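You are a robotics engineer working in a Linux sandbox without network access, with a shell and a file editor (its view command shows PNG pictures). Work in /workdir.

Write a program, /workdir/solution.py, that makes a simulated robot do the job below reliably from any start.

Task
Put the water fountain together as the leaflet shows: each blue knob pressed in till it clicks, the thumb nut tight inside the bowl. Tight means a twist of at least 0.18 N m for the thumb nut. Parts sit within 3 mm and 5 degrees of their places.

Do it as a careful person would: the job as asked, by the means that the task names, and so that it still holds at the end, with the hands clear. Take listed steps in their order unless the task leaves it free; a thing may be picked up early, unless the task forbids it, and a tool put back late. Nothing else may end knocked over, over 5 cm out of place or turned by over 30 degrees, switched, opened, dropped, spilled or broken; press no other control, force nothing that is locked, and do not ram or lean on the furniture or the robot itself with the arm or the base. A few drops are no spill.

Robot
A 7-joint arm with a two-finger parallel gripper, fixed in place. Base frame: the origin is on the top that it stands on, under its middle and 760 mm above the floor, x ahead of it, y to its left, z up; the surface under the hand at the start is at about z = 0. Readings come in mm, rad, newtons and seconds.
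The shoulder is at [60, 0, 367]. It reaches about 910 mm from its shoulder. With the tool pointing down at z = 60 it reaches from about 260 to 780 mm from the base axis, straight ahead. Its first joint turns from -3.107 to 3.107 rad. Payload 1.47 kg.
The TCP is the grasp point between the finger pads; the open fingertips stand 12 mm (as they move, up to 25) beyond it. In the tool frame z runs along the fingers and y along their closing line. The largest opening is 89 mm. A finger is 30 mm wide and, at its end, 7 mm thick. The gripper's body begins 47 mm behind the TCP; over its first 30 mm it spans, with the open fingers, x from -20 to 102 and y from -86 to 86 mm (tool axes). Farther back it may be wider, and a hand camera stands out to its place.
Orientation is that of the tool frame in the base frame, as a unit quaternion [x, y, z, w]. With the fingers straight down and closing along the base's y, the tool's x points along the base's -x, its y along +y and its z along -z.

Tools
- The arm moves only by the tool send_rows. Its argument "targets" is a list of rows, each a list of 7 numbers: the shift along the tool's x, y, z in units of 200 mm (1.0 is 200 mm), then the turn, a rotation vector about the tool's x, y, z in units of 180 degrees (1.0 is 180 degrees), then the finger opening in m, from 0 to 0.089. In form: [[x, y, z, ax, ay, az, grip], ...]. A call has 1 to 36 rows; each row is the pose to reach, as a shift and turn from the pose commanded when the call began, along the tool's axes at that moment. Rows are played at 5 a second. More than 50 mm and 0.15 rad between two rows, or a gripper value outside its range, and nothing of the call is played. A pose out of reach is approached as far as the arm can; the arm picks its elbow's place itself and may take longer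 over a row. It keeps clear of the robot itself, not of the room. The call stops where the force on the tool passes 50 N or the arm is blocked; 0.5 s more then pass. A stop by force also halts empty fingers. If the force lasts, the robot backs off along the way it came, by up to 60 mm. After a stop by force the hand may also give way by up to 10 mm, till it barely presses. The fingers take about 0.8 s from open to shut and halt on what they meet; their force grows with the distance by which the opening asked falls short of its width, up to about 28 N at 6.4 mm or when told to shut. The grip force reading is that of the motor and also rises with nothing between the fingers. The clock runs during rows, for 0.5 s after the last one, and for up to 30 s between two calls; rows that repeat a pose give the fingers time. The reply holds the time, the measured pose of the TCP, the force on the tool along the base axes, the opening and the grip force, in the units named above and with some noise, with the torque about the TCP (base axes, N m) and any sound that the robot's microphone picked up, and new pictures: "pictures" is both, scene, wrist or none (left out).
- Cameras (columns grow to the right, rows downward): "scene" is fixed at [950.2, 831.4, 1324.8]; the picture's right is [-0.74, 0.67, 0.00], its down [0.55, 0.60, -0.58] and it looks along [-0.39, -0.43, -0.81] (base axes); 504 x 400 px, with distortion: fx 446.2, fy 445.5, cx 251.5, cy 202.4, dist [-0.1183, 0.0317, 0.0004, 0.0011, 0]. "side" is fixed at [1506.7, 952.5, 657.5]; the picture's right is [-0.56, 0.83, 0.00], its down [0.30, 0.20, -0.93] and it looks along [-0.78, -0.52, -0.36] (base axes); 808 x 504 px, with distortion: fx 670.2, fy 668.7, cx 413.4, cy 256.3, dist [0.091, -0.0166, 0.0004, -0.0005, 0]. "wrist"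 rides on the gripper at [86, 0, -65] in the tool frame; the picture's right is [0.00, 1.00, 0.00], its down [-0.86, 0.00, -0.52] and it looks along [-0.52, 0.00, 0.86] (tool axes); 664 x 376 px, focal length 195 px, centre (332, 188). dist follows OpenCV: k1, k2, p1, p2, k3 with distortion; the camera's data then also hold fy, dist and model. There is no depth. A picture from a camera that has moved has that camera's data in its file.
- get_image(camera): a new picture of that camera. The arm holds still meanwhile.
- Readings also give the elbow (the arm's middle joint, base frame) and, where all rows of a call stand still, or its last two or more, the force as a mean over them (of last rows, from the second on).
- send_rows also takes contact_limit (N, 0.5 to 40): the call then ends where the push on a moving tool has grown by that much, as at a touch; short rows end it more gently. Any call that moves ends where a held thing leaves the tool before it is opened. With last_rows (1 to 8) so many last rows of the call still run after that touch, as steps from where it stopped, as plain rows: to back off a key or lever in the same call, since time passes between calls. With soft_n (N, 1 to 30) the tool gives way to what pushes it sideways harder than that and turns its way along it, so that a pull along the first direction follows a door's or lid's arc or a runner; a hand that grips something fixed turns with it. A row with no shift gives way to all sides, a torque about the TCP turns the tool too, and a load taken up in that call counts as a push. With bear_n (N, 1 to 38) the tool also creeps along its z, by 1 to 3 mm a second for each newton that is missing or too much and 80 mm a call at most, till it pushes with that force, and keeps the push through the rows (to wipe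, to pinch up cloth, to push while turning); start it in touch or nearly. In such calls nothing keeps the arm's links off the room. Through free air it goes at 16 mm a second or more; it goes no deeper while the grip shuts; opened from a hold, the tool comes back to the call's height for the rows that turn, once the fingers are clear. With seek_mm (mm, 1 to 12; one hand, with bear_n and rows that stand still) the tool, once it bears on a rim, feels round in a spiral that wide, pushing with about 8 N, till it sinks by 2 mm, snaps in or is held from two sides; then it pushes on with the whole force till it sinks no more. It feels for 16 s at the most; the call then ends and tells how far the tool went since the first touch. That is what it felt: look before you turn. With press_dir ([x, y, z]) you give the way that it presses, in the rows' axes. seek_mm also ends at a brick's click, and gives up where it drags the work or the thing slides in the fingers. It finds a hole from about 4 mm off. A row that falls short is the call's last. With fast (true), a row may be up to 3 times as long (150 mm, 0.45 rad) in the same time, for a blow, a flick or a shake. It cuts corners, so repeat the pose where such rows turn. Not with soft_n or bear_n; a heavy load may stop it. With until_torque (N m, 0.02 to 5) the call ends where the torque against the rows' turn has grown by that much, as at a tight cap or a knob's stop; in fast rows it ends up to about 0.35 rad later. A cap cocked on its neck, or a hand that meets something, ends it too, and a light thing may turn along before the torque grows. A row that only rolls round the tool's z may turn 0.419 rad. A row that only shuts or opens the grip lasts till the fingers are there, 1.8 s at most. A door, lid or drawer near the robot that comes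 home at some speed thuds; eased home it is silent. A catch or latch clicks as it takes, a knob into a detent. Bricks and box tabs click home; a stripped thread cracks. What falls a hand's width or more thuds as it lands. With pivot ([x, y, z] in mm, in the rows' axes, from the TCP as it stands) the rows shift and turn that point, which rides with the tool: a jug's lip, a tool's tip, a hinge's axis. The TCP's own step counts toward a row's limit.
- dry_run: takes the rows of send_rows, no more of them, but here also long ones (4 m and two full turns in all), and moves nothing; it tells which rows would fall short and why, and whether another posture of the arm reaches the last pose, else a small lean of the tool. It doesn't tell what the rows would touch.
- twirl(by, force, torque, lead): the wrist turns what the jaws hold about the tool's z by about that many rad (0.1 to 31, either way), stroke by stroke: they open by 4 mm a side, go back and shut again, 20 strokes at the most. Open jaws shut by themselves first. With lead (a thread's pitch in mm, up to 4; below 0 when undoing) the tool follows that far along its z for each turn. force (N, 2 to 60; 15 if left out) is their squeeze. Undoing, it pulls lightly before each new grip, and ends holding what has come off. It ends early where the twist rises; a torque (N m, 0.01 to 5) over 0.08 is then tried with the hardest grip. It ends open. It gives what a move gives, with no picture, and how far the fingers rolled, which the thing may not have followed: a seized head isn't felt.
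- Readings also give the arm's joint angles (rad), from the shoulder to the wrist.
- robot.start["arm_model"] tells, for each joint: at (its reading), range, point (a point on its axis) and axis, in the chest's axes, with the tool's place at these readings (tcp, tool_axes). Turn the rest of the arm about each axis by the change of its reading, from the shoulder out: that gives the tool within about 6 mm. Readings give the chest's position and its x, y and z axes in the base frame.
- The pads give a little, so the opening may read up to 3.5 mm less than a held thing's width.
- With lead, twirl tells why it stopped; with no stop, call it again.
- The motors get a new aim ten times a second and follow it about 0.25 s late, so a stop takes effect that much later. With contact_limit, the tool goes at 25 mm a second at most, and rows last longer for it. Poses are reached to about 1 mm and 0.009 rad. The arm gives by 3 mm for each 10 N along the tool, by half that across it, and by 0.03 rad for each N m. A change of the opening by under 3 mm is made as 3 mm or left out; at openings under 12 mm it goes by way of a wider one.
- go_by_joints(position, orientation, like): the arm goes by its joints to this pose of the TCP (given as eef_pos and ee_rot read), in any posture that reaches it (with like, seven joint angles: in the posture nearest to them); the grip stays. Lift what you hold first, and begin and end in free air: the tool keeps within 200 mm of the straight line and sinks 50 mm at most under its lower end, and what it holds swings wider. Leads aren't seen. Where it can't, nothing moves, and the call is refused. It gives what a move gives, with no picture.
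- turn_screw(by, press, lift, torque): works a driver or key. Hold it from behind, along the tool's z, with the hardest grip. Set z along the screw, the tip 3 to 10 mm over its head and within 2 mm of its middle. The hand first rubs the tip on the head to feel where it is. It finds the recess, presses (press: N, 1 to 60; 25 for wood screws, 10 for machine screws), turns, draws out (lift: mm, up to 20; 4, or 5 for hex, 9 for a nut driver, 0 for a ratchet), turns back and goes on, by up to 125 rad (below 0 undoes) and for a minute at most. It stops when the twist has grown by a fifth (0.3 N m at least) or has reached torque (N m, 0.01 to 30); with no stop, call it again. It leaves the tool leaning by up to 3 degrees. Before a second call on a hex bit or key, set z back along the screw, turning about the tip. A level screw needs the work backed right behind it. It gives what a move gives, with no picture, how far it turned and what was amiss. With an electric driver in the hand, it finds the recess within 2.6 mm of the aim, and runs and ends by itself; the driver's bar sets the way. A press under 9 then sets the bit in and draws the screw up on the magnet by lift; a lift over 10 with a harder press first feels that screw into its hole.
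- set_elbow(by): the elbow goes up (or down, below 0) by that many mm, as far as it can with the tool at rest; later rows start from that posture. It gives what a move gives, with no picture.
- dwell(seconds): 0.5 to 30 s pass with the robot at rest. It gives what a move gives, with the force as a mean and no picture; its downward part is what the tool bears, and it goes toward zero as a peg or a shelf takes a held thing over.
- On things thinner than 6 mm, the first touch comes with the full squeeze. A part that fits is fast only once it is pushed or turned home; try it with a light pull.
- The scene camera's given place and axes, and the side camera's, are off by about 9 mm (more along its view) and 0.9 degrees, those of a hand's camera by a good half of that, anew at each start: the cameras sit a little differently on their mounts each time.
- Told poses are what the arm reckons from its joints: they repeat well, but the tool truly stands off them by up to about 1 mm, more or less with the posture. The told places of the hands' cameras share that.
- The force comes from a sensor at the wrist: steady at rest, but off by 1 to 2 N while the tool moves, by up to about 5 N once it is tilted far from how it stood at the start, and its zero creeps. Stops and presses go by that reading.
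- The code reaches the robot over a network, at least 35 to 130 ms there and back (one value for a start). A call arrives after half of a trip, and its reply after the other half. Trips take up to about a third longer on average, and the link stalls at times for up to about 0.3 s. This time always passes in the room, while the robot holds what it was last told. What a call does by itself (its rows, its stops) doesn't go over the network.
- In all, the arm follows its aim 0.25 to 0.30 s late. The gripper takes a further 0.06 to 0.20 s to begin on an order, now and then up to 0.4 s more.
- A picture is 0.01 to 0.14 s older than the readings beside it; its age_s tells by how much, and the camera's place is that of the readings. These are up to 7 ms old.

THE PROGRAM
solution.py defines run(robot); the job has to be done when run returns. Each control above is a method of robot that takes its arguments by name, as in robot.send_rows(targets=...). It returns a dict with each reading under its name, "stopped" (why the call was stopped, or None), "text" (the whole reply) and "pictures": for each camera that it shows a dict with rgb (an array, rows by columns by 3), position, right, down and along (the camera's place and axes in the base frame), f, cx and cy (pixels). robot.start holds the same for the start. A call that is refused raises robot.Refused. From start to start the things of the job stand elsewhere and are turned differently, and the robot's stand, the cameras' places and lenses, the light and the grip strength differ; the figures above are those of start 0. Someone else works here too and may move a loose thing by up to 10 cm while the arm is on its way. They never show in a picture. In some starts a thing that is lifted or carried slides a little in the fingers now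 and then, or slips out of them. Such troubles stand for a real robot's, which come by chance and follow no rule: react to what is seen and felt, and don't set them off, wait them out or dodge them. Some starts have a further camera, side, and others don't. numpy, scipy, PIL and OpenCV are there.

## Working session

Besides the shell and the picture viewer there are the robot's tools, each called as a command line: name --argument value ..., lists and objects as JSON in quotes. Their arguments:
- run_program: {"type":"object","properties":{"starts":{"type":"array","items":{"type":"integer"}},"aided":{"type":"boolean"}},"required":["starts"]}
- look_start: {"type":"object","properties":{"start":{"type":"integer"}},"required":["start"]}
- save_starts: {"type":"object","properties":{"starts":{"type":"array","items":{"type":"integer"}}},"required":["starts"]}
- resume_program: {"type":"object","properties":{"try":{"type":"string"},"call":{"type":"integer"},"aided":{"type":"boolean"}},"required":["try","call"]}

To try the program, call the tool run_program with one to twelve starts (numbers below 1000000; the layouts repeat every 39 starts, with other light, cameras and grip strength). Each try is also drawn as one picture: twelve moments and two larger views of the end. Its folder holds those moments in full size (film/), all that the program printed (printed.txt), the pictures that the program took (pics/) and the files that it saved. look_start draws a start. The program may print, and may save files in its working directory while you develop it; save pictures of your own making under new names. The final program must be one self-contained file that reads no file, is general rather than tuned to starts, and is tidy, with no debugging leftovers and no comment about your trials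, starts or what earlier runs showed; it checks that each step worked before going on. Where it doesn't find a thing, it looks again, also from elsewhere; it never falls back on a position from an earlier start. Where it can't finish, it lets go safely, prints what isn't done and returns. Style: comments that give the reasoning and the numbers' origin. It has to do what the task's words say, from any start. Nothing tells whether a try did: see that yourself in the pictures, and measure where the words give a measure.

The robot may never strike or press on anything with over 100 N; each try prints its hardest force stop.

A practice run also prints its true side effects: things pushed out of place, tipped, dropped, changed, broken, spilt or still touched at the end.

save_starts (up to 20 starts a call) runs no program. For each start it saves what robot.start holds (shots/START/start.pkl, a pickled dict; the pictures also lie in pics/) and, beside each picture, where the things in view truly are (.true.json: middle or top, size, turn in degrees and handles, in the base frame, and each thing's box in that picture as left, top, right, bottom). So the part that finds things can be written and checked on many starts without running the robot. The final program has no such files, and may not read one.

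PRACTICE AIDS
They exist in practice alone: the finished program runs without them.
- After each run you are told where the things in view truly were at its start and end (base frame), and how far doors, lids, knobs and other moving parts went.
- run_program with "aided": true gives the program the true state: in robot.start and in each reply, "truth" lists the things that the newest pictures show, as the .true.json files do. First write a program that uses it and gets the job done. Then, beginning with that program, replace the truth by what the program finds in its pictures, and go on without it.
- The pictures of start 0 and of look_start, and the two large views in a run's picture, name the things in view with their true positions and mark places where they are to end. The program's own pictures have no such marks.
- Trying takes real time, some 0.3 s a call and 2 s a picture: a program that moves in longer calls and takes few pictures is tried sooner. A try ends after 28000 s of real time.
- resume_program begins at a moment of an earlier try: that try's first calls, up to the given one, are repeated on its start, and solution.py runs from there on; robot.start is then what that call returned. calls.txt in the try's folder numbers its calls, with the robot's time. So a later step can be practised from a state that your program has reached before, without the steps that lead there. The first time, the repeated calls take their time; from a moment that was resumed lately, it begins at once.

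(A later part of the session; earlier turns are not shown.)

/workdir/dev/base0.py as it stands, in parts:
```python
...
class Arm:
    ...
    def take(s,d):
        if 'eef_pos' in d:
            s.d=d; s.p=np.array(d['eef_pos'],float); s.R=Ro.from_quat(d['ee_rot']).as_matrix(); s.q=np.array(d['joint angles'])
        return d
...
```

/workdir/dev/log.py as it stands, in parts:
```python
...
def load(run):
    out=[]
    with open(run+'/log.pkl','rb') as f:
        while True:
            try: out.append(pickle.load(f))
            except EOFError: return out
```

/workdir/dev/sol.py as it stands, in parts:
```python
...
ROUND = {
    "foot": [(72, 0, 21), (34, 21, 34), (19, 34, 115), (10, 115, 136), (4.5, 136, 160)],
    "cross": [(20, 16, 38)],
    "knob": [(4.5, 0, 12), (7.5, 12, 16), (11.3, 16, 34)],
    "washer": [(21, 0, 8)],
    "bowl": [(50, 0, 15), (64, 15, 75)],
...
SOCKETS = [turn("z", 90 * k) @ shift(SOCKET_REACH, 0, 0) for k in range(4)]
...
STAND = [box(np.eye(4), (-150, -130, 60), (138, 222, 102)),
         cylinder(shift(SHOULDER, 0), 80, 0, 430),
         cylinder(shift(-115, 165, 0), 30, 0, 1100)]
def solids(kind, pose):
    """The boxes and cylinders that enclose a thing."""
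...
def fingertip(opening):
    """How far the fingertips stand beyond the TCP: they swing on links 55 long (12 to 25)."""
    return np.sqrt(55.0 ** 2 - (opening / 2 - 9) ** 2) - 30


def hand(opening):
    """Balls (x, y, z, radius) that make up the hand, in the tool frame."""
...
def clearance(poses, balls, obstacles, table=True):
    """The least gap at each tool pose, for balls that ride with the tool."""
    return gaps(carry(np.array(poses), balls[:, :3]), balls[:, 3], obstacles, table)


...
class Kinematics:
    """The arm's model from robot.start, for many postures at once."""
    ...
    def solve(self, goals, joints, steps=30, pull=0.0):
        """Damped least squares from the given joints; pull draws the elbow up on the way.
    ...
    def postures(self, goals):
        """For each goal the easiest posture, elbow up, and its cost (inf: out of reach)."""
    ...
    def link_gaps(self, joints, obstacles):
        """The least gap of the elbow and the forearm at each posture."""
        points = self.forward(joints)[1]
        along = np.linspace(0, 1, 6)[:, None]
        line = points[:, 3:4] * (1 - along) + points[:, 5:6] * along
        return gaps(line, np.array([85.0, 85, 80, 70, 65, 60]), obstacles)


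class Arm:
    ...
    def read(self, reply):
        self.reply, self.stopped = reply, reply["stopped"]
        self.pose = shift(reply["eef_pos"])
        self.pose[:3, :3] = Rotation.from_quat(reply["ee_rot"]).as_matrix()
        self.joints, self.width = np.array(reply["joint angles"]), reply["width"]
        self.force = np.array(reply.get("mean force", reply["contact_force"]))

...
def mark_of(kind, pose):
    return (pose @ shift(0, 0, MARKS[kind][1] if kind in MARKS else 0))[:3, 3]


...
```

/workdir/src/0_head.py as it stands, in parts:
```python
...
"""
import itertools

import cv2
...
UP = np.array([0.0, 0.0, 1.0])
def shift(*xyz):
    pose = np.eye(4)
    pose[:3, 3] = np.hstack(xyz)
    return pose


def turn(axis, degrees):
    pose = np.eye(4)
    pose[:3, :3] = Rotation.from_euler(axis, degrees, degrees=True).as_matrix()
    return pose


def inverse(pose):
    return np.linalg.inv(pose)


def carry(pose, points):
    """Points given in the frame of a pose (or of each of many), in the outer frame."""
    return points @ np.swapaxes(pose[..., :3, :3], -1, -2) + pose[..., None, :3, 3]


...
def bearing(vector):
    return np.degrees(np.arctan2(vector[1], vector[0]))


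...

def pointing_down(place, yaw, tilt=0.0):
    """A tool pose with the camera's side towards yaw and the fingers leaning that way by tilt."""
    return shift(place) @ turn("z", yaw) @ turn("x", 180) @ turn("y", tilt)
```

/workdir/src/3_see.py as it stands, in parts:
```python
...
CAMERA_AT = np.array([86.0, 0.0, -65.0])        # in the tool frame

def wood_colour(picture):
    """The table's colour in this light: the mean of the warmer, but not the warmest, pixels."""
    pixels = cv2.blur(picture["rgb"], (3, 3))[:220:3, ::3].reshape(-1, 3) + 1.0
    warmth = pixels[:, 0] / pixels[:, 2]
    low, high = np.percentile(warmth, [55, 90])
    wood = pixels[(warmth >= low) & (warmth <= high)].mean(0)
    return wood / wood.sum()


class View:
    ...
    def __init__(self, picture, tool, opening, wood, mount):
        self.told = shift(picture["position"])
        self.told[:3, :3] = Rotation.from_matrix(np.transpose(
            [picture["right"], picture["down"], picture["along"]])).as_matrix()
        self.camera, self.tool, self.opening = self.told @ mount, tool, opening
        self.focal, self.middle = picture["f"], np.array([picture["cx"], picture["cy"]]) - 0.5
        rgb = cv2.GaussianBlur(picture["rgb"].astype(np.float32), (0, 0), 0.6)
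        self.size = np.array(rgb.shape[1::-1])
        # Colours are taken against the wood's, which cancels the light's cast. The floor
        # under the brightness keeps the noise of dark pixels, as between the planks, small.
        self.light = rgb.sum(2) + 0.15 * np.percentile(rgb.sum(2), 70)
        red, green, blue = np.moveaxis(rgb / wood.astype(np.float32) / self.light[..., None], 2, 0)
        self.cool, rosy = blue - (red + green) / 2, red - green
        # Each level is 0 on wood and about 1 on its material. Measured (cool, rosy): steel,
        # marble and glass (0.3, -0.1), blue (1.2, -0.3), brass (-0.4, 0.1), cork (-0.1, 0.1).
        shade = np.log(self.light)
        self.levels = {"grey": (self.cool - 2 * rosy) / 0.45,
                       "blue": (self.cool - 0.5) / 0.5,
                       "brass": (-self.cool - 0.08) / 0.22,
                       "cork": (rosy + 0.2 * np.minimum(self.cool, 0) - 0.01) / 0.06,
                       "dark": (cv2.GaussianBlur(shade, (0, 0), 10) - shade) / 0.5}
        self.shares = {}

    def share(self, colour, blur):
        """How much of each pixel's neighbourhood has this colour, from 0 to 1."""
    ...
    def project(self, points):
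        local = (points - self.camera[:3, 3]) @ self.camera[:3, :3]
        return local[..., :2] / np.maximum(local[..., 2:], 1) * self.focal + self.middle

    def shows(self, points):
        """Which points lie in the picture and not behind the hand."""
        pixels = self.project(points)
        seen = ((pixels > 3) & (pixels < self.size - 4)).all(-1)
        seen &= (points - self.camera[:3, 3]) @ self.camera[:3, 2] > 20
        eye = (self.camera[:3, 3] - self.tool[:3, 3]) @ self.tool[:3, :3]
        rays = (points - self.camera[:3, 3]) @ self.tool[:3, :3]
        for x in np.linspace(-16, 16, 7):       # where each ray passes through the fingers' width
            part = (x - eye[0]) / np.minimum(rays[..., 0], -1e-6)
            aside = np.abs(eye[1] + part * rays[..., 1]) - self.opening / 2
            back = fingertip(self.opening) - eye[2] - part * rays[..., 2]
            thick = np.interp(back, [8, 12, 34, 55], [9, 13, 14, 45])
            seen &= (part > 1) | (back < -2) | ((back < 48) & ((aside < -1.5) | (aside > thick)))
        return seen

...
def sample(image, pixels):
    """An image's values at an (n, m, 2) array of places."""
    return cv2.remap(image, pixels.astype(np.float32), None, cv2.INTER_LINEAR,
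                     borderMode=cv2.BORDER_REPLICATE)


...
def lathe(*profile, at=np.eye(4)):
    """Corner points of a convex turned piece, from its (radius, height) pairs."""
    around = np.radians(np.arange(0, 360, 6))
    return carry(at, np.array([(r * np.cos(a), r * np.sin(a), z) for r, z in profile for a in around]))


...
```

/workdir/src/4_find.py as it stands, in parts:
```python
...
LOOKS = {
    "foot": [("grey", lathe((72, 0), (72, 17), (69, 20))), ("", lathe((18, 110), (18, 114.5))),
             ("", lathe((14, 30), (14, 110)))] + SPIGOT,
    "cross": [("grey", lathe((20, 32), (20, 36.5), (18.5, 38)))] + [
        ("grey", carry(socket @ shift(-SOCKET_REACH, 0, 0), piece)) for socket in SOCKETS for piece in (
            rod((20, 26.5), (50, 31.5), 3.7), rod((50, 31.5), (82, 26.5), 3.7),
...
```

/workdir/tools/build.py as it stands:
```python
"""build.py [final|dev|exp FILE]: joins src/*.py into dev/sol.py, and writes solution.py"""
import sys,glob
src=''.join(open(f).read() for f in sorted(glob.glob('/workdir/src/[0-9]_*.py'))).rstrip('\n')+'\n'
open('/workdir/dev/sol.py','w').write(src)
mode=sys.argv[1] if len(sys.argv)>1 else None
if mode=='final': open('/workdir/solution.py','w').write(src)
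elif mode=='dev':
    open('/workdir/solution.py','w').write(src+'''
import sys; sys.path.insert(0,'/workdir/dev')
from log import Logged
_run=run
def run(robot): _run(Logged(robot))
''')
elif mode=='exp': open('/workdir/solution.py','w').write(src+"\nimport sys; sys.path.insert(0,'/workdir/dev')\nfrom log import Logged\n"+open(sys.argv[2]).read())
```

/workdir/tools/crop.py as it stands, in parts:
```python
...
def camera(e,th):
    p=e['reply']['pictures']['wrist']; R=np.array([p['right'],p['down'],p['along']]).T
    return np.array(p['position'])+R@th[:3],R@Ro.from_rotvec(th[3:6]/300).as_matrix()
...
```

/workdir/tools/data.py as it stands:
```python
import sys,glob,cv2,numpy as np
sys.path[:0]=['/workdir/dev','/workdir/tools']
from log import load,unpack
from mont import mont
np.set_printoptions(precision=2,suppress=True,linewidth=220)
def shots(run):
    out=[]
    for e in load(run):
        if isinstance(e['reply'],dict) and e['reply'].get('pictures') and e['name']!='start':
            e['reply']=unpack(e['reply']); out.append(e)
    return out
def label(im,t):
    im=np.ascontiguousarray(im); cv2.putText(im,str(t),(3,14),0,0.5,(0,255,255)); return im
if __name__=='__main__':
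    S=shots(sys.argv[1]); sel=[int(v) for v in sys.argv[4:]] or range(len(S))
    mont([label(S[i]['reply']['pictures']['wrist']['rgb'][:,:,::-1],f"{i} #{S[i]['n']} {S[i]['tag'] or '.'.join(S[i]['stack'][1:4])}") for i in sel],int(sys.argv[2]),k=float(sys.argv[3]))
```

```bash
cd /workdir; python - <<'E'
import re
def sub(f,a,b):
    s=open(f).read(); assert s.count(a)==1,(f,a,s.count(a)); open(f,'w').write(s.replace(a,b))
sub('src/0_head.py','import itertools\n','import copy\nimport itertools\n')
sub('src/0_head.py','''def pointing_down(''','''def raised(pose, height):
    return shift(0, 0, height) @ pose


def pointing_down(''')
sub('src/3_see.py','''        self.shares = {}

''','''        self.shares, self.covered = {}, np.zeros(rgb.shape[:2], np.uint8)

    def past(self, covers):
        """This view without the pixels that some convex sets of points cover."""
        view = copy.copy(self)
        view.covered = self.covered.copy()
        for points in covers:
            points = points[(points - self.camera[:3, 3]) @ self.camera[:3, 2] > 10]
            if len(points) > 2:
                corners = cv2.convexHull(self.project(points).round().astype(np.int32))
                cv2.fillConvexPoly(view.covered, corners, 1)
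        return view

''')
sub('src/3_see.py','''        """Which points lie in the picture and not behind the hand."""
        pixels = self.project(points)
        seen = ((pixels > 3) & (pixels < self.size - 4)).all(-1)
''','''        """Which points lie in the picture, not covered and not behind the hand."""
        pixels = self.project(points)
        column, row = np.moveaxis(np.clip(pixels + 0.5, 0, self.size - 1).astype(int), -1, 0)
        seen = ((pixels > 3) & (pixels < self.size - 4)).all(-1) & (self.covered[row, column] == 0)
''')
sub('src/3_see.py','''def wood_colour(''','''def looking_from(place, yaw, tilt=15.0):
    """The tool pose that puts the camera at a place. At this tilt it sees 28 degrees ahead."""
    return pointing_down(place, yaw, tilt) @ shift(-CAMERA_AT)


def wood_colour(''')
s=open('src/4_find.py').read()
s+='''

def spigot_yaw(place, views):
    """How the foot's square spigot is turned, from the edges of its top as seen from above."""
    x, y = np.mgrid[-40:41, -40:41] * 0.3
    grid, total = np.dstack([x + place[0], y + place[1], np.full(x.shape, 136.0)]), 0
    for view in views:
        by_x, by_y = np.gradient(cv2.GaussianBlur(sample(view.cool, view.project(grid)), (0, 0), 1.5))
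        slopes = (by_x + 1j * by_y)[np.abs(np.hypot(x, y) - 8) < 2.5]
        # Four times their angle is the same for all four sides.
        total += (slopes ** 4 / (np.abs(slopes) ** 2 + 1e-12)).sum()
    return np.degrees(np.angle(total)) / 4


def hulls(kind, pose):
    """Convex sets of points that cover a thing in a picture."""
    pieces = [lathe((radius, bottom), (radius, top)) for radius, bottom, top in ROUND.get(kind, [])]
    if kind in ("cross", "holder", "leaflet"):
        pieces += [corners for _, corners in LOOKS[kind]]
    return [carry(pose, corners) for corners in pieces]
'''
open('src/4_find.py','w').write(s)
E
cat > src/5_grasp.py <<'E'


# --------------------------------------------------------------------------------- grasps

class Grasp:
    """How the hand takes a part: the part's pose in the tool frame, its width, the opening."""

    def __init__(self, pose, tips, yaw, width, tilt=0.0, play=7.0, penalty=0.0):
        self.hold = inverse(pointing_down(tips, yaw, tilt) @ shift(0, 0, -fingertip(width))) @ pose
        self.width, self.opening, self.penalty = width, width + 2 * play, penalty

    def tool(self, pose):
        return pose @ inverse(self.hold)


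def upright(pose):
    return pose[2, 2] > 0.8


def heading(yaw):
    return turn("z", yaw)[:3, 0]


def top_grasps(kind, pose):
    """Grasps from straight above, for a part that stands as it will sit."""
    place, yaws = pose[:3, 3], np.arange(0, 360, 15)
    if not upright(pose):
        return []
    if kind == "cross":                 # between the arms, which the fingers' edges line up
        return [Grasp(pose, place + 25 * UP, bearing(pose[:3, 0]) + yaw, 44) for yaw in yaws[3::6]]
    if kind == "bowl":                  # it is wider than the jaws open, so by its wall
        return [Grasp(pose, place + 62 * heading(yaw) + 55 * UP, yaw + side, 5, play=9)
                for yaw in yaws for side in (-90, 90)]
    height, width = {"knob": (17, 22.6), "washer": (1.8, 42), "nut": (29, 29),
                     "sieve": (12, 16), "lid": (46, 23)}[kind]
    return [Grasp(pose, place + height * UP, yaw, width, play=play, penalty=penalty)
            for yaw in yaws for play, penalty in ((7, 0), (3.5, 0.5))]


def leaning_grasps(kind, pose):
    """Grasps of a lying knob or nut by its head, from which the wrist can bring it upright.

    The fingers lean towards the part's lower end, their lowest corner 2 mm over the table. On a
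    knob their front corner stays 2 mm behind the collar's underside, clear of the socket. The nut
    is to be stood on the table, which the camera only clears with a lean of 44 degrees or more.
    """
    if upright(pose) or kind not in ("knob", "nut"):
        return []
    head = (pose @ shift(0, 0, 25 if kind == "knob" else 39))[:3, 3] * [1, 1, 0]
    yaw, grasps = bearing(-pose[:3, 2]), []
    width, best, tilts = (22.6, 28, (4, 12, 20, 28, 36)) if kind == "knob" else (29, 50, (44, 50, 56))
    for tilt, (play, penalty) in itertools.product(tilts, ((6, 0), (3, 0.5))):
        ahead = 11 - 15 * np.cos(np.radians(tilt)) if kind == "knob" else 6
        tips = head + ahead * heading(yaw) + (2 + 15 * np.sin(np.radians(tilt))) * UP
        grasps.append(Grasp(pose, tips, yaw, width, tilt, play, penalty + abs(tilt - best) / 40))
    return grasps


def freeing_grasps(kind, pose):
    """Grasps that only get a lying knob or nut out of a tight place: across it or end to end."""
    if upright(pose) or kind not in ("knob", "nut"):
        return []
    (radius, low, high), yaw, grasps = ROUND[kind][-1], bearing(-pose[:3, 2]), []
    head, middle = ((pose @ shift(0, 0, z))[:3, 3] * [1, 1, 0] for z in ((low + high) / 2, high / 2))
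    for side, aside, tilt, play in itertools.product((0, 180), (-9, -4, 0, 4, 9), (-30, -15, 0, 15, 30), (5, 2.5)):
        penalty = abs(aside) / 15 + abs(tilt) / 40 + (5 - play) / 5
        tips = (2.5 + 15 * np.sin(np.radians(abs(tilt)))) * UP
        for centre, way, width, worse in ((head, yaw + side, 2 * radius, 0), (middle, yaw + side + 90, high, 0.7)):
            grasps.append(Grasp(pose, centre + tips + aside * heading(way), way, width, tilt, play, penalty + worse))
    return grasps


def rate(model, poses, balls, obstacles, least=1.0):
    """How good each tool pose is, coming from above: clear of things and easy for the arm.

    -inf marks one that comes nearer to something than least, or that the arm cannot take.
    """
    poses = np.array(poses)
    gap = np.min([clearance(raised(poses, rise), balls, obstacles, table=False)
                  for rise in (0, 20, 45, 75, 105)], 0)
    body = balls[balls[:, 3] > 15]      # fingers may come near the table, the hand's body may not
    usable = np.flatnonzero((gap >= least) & (clearance(poses, body, []) > 6))
    scores = np.full(len(poses), -np.inf)
    if len(usable):
        joints, cost = model.postures(poses[usable])
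        lifts = model.solve(raised(poses[usable], 70), joints, 12)[1]
        cost[~lifts | (model.link_gaps(joints, obstacles) < 0)] = np.inf
        scores[usable] = -cost - 5 / (2 + np.minimum(gap[usable], 20))
    return scores


def rate_grasps(model, grasps, pose, obstacles):
    scores = np.zeros(len(grasps))
    for opening in {grasp.opening for grasp in grasps}:
        alike = [k for k, grasp in enumerate(grasps) if grasp.opening == opening]
        scores[alike] = rate(model, [grasps[k].tool(pose) for k in alike], hand(opening), obstacles)
    return scores - [grasp.penalty for grasp in grasps]
E
cat > /tmp/t2.py <<'E'
import sys; sys.path.insert(0,'/workdir/tools')
from ds import *
W=pickle.load(open('/workdir/dev/worlds.pkl','rb'))
for s in range(39):
    M=Kinematics(pickle.load(open(f'/workdir/shots/{s}/start.pkl','rb')))
    w=[list(x) for x in W[s]]; foot=[p for k,p in w if k=='foot'][0]; out=[]
    def best(i,fam,skip=()):
        k,p=w[i]; G=fam(k,p)
        if not G: return -np.inf
        obs=STAND+[o for j,(kk,pp) in enumerate(w) if j!=i and j not in skip and pp is not None for o in solids(kk,pp)]
        return rate_grasps(M,G,p,obs).max()
    t=time.time()
    for kind,z in (('cross',99),('knob',125),('washer',137),('bowl',145),('nut',149),('sieve',204),('lid',216)):
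        todo=[i for i,(k,p) in enumerate(w) if k==kind]; n=0
        while todo:
            for name,fam in (('T',top_grasps),('L',leaning_grasps),('F',freeing_grasps)):
                sc=[best(i,fam) for i in todo]
                if np.isfinite(max(sc)): break
            i=todo.pop(int(np.argmax(sc)))
            if not np.isfinite(max(sc)):
                why=[w[j][0] for j in range(len(w)) if j!=i and max(best(i,f,(j,)) for f in (top_grasps,freeing_grasps))>-np.inf]
                out.append(f'{kind}:NONE{w[i][1][:2,3].round()}{why}')
            elif name=='F' or max(sc)<-1.8: out.append(f'{kind}:{name}{max(sc):.1f}')
            w[i][1]=foot@(SOCKETS[n] if kind=='knob' else np.eye(4))@shift(0,0,z); n+=1
    print(s,round(time.time()-t),*out)
E
python /tmp/t2.py
```

```text
0 3 knob:F-1.3 knob:F-2.0 nut:F-0.6
1 2 knob:L-2.5 knob:F-3.2
2 1
3 2 bowl:NONE[229. -61.][] nut:L-2.4
4 4 knob:NONE[314. 430.]['holder'] nut:L-3.6
5 1 knob:F-1.4 nut:L-2.3
6 1 knob:L-1.9 knob:L-2.9 nut:L-2.6
7 1 knob:L-2.3 knob:L-2.4 knob:F-2.3
8 2 knob:F-1.5
9 1 knob:L-2.3 knob:L-2.5
10 1 knob:L-2.7 knob:L-3.5 knob:L-5.0
11 2 knob:F-1.0 nut:F-0.6
12 1
13 1
14 2 knob:F-0.3 knob:F-2.0 nut:F-0.4
15 1 knob:L-2.1 knob:L-2.1 knob:L-2.7 nut:L-2.1
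16 1 knob:L-2.1 knob:L-2.8 nut:L-2.8
17 5 knob:F-1.1 knob:F-1.2 knob:F-1.9 knob:F-3.6 nut:F-0.3
18 2 knob:L-1.9 knob:F-0.3 knob:F-2.0 nut:L-3.0
19 1 knob:L-2.1 knob:F-0.3 nut:L-3.3
20 1 knob:L-2.9
21 1 knob:L-1.8 knob:L-3.0 knob:L-3.4 knob:L-2.8
22 1 knob:L-1.8
23 1 knob:L-1.8 knob:L-2.1 nut:L-2.1
24 2 knob:L-4.4 knob:F-1.7 knob:F-2.7
25 2 knob:F-2.2
26 1 knob:L-2.5 knob:F-0.7 nut:L-2.1
27 1 knob:F-1.8 nut:L-2.6
28 3 knob:F-0.9 knob:F-1.6 nut:F-0.2
29 1 nut:F-0.5
30 1 knob:L-3.5 knob:L-4.0 knob:F-2.4 nut:L-3.7
31 2 knob:L-2.8 knob:F-1.9
32 1 knob:L-4.0 knob:F-1.5
33 1 knob:L-2.2
34 1 knob:L-3.2 knob:L-3.5 knob:L-3.6 nut:F-0.6
35 1 knob:L-1.9 nut:L-2.3
36 4 knob:L-2.2 knob:F-1.9 knob:NONE[292. 438.]['sieve', 'holder']
37 1 knob:L-1.8 knob:L-2.1
38 1 nut:F-0.6
```

```bash
cd /workdir; cat > /tmp/t3.py <<'E'
import sys; sys.path.insert(0,'/workdir/tools')
from ds import *
W=pickle.load(open('/workdir/dev/worlds.pkl','rb'))
s=3; M=Kinematics(pickle.load(open(f'/workdir/shots/{s}/start.pkl','rb')))
p=[p for k,p in W[s] if k=='bowl'][0]
G=top_grasps('bowl',p); P=np.array([g.tool(p) for g in G])
q,c=M.postures(P); gap=clearance(P,hand(23),STAND,False); lg=M.link_gaps(q,STAND); lf=M.solve(raised(P,70),q,12)[1]
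for i in range(len(G)):
    if np.isfinite(c[i]): print(i//2*15,P[i][:3,3].round(),round(c[i],2),round(gap[i]),round(lg[i]),lf[i],q[i])
print(M.low,M.high)
for s in (4,36):
    for k,p in W[s]:
        if k in('knob','holder','sieve','lid'): print(s,k,mark_of(k,p).round(1),round(bearing(-p[:3,2] if k=='knob' else p[:3,0])))
E
python /tmp/t3.py; python - <<'E'
import cv2
a=cv2.imread('/workdir/shots/4/pics/000_wrist.png'); b=cv2.imread('/workdir/shots/36/pics/000_wrist.png')
import numpy as np
cv2.imwrite('/tmp/a.png',np.hstack([a,b]))
E
```

```text
0 [291. -61.  80.] 2.4 103 -21 True [-0.26  0.   -0.    3.04  0.    0.1   1.31]
0 [291. -61.  80.] 2.5 103 -21 True [-0.26  0.   -0.    3.04  0.    0.1  -1.83]
15 [289. -45.  80.] 2.57 99 -25 True [-0.19 -0.01  0.    3.06  0.    0.09  1.11]
15 [289. -45.  80.] 2.74 99 -25 True [-0.19 -0.01 -0.01  3.06 -0.    0.09 -2.03]
30 [283. -30.  80.] 2.87 94 -30 True [-0.14 -0.03  0.    3.09  0.    0.08  0.91]
30 [283. -30.  80.] 3.12 74 -30 True [-0.13 -0.03 -0.01  3.09 -0.    0.08 -2.23]
135 [185. -17.  80.] 6.86 -4 -17 True [-1.14  0.11  1.41  3.02  2.34 -0.14 -2.86]
180 [167. -61.  80.] 6.03 -9 -24 True [ 1.45 -0.11 -1.51  3.06  2.24 -0.14 -0.74]
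195 [169. -77.  80.] 8.47 -24 -9 True [-2.91 -0.12  1.93  2.99 -2.38 -0.16 -0.43]
285 [ 245. -121.   80.] 3.29 31 -31 False [-0.59 -0.04  0.01  3.1   0.01  0.08  2.3 ]
285 [ 245. -121.   80.] 3.02 65 -32 False [-0.58 -0.04 -0.01  3.1  -0.    0.08 -0.84]
300 [ 260. -115.   80.] 2.86 46 -26 True [-0.53 -0.02  0.01  3.07  0.    0.09  2.1 ]
300 [ 260. -115.   80.] 2.67 80 -26 True [-0.52 -0.02 -0.    3.07 -0.    0.09 -1.05]
315 [ 273. -105.   80.] 2.57 67 -22 True [-0.46 -0.   -0.    3.05  0.    0.09  1.9 ]
315 [ 273. -105.   80.] 2.45 92 -22 True [-0.45 -0.   -0.    3.05  0.    0.09 -1.24]
330 [283. -92.  80.] 2.4 90 -20 True [-0.39  0.01 -0.    3.04  0.    0.1   1.7 ]
330 [283. -92.  80.] 2.35 97 -20 True [-0.39  0.01 -0.    3.04  0.    0.1  -1.44]
345 [289. -77.  80.] 2.34 102 -19 True [-0.32  0.01 -0.    3.04  0.    0.1   1.51]
345 [289. -77.  80.] 2.37 102 -19 True [-0.32  0.01 -0.    3.04  0.    0.1  -1.64]
[-3.05 -2.02 -3.05 -0.05 -3.05 -1.66 -3.05] [3.05 2.06 3.05 3.16 3.05 3.11 3.05]
4 sieve [385. 425.  17.] 90
4 lid [410. 266.  56.] 96
4 knob [349.  564.3  11.3] -2
4 knob [277.5 617.9  11.3] -47
4 knob [290.2 424.1  11.3] 14
4 knob [282.6 226.   11.3] -22
4 holder [260. 440.   0.] -90
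36 sieve [385. 425.  17.] 90
36 lid [430. 262.  56.] 90
36 knob [279.  142.7  11.3] 178
36 knob [299.2 414.3  11.3] 106
36 knob [318.2 578.   11.3] -131
36 knob [249.  578.9  11.3] 1
36 holder [260. 440.   0.] -90
```

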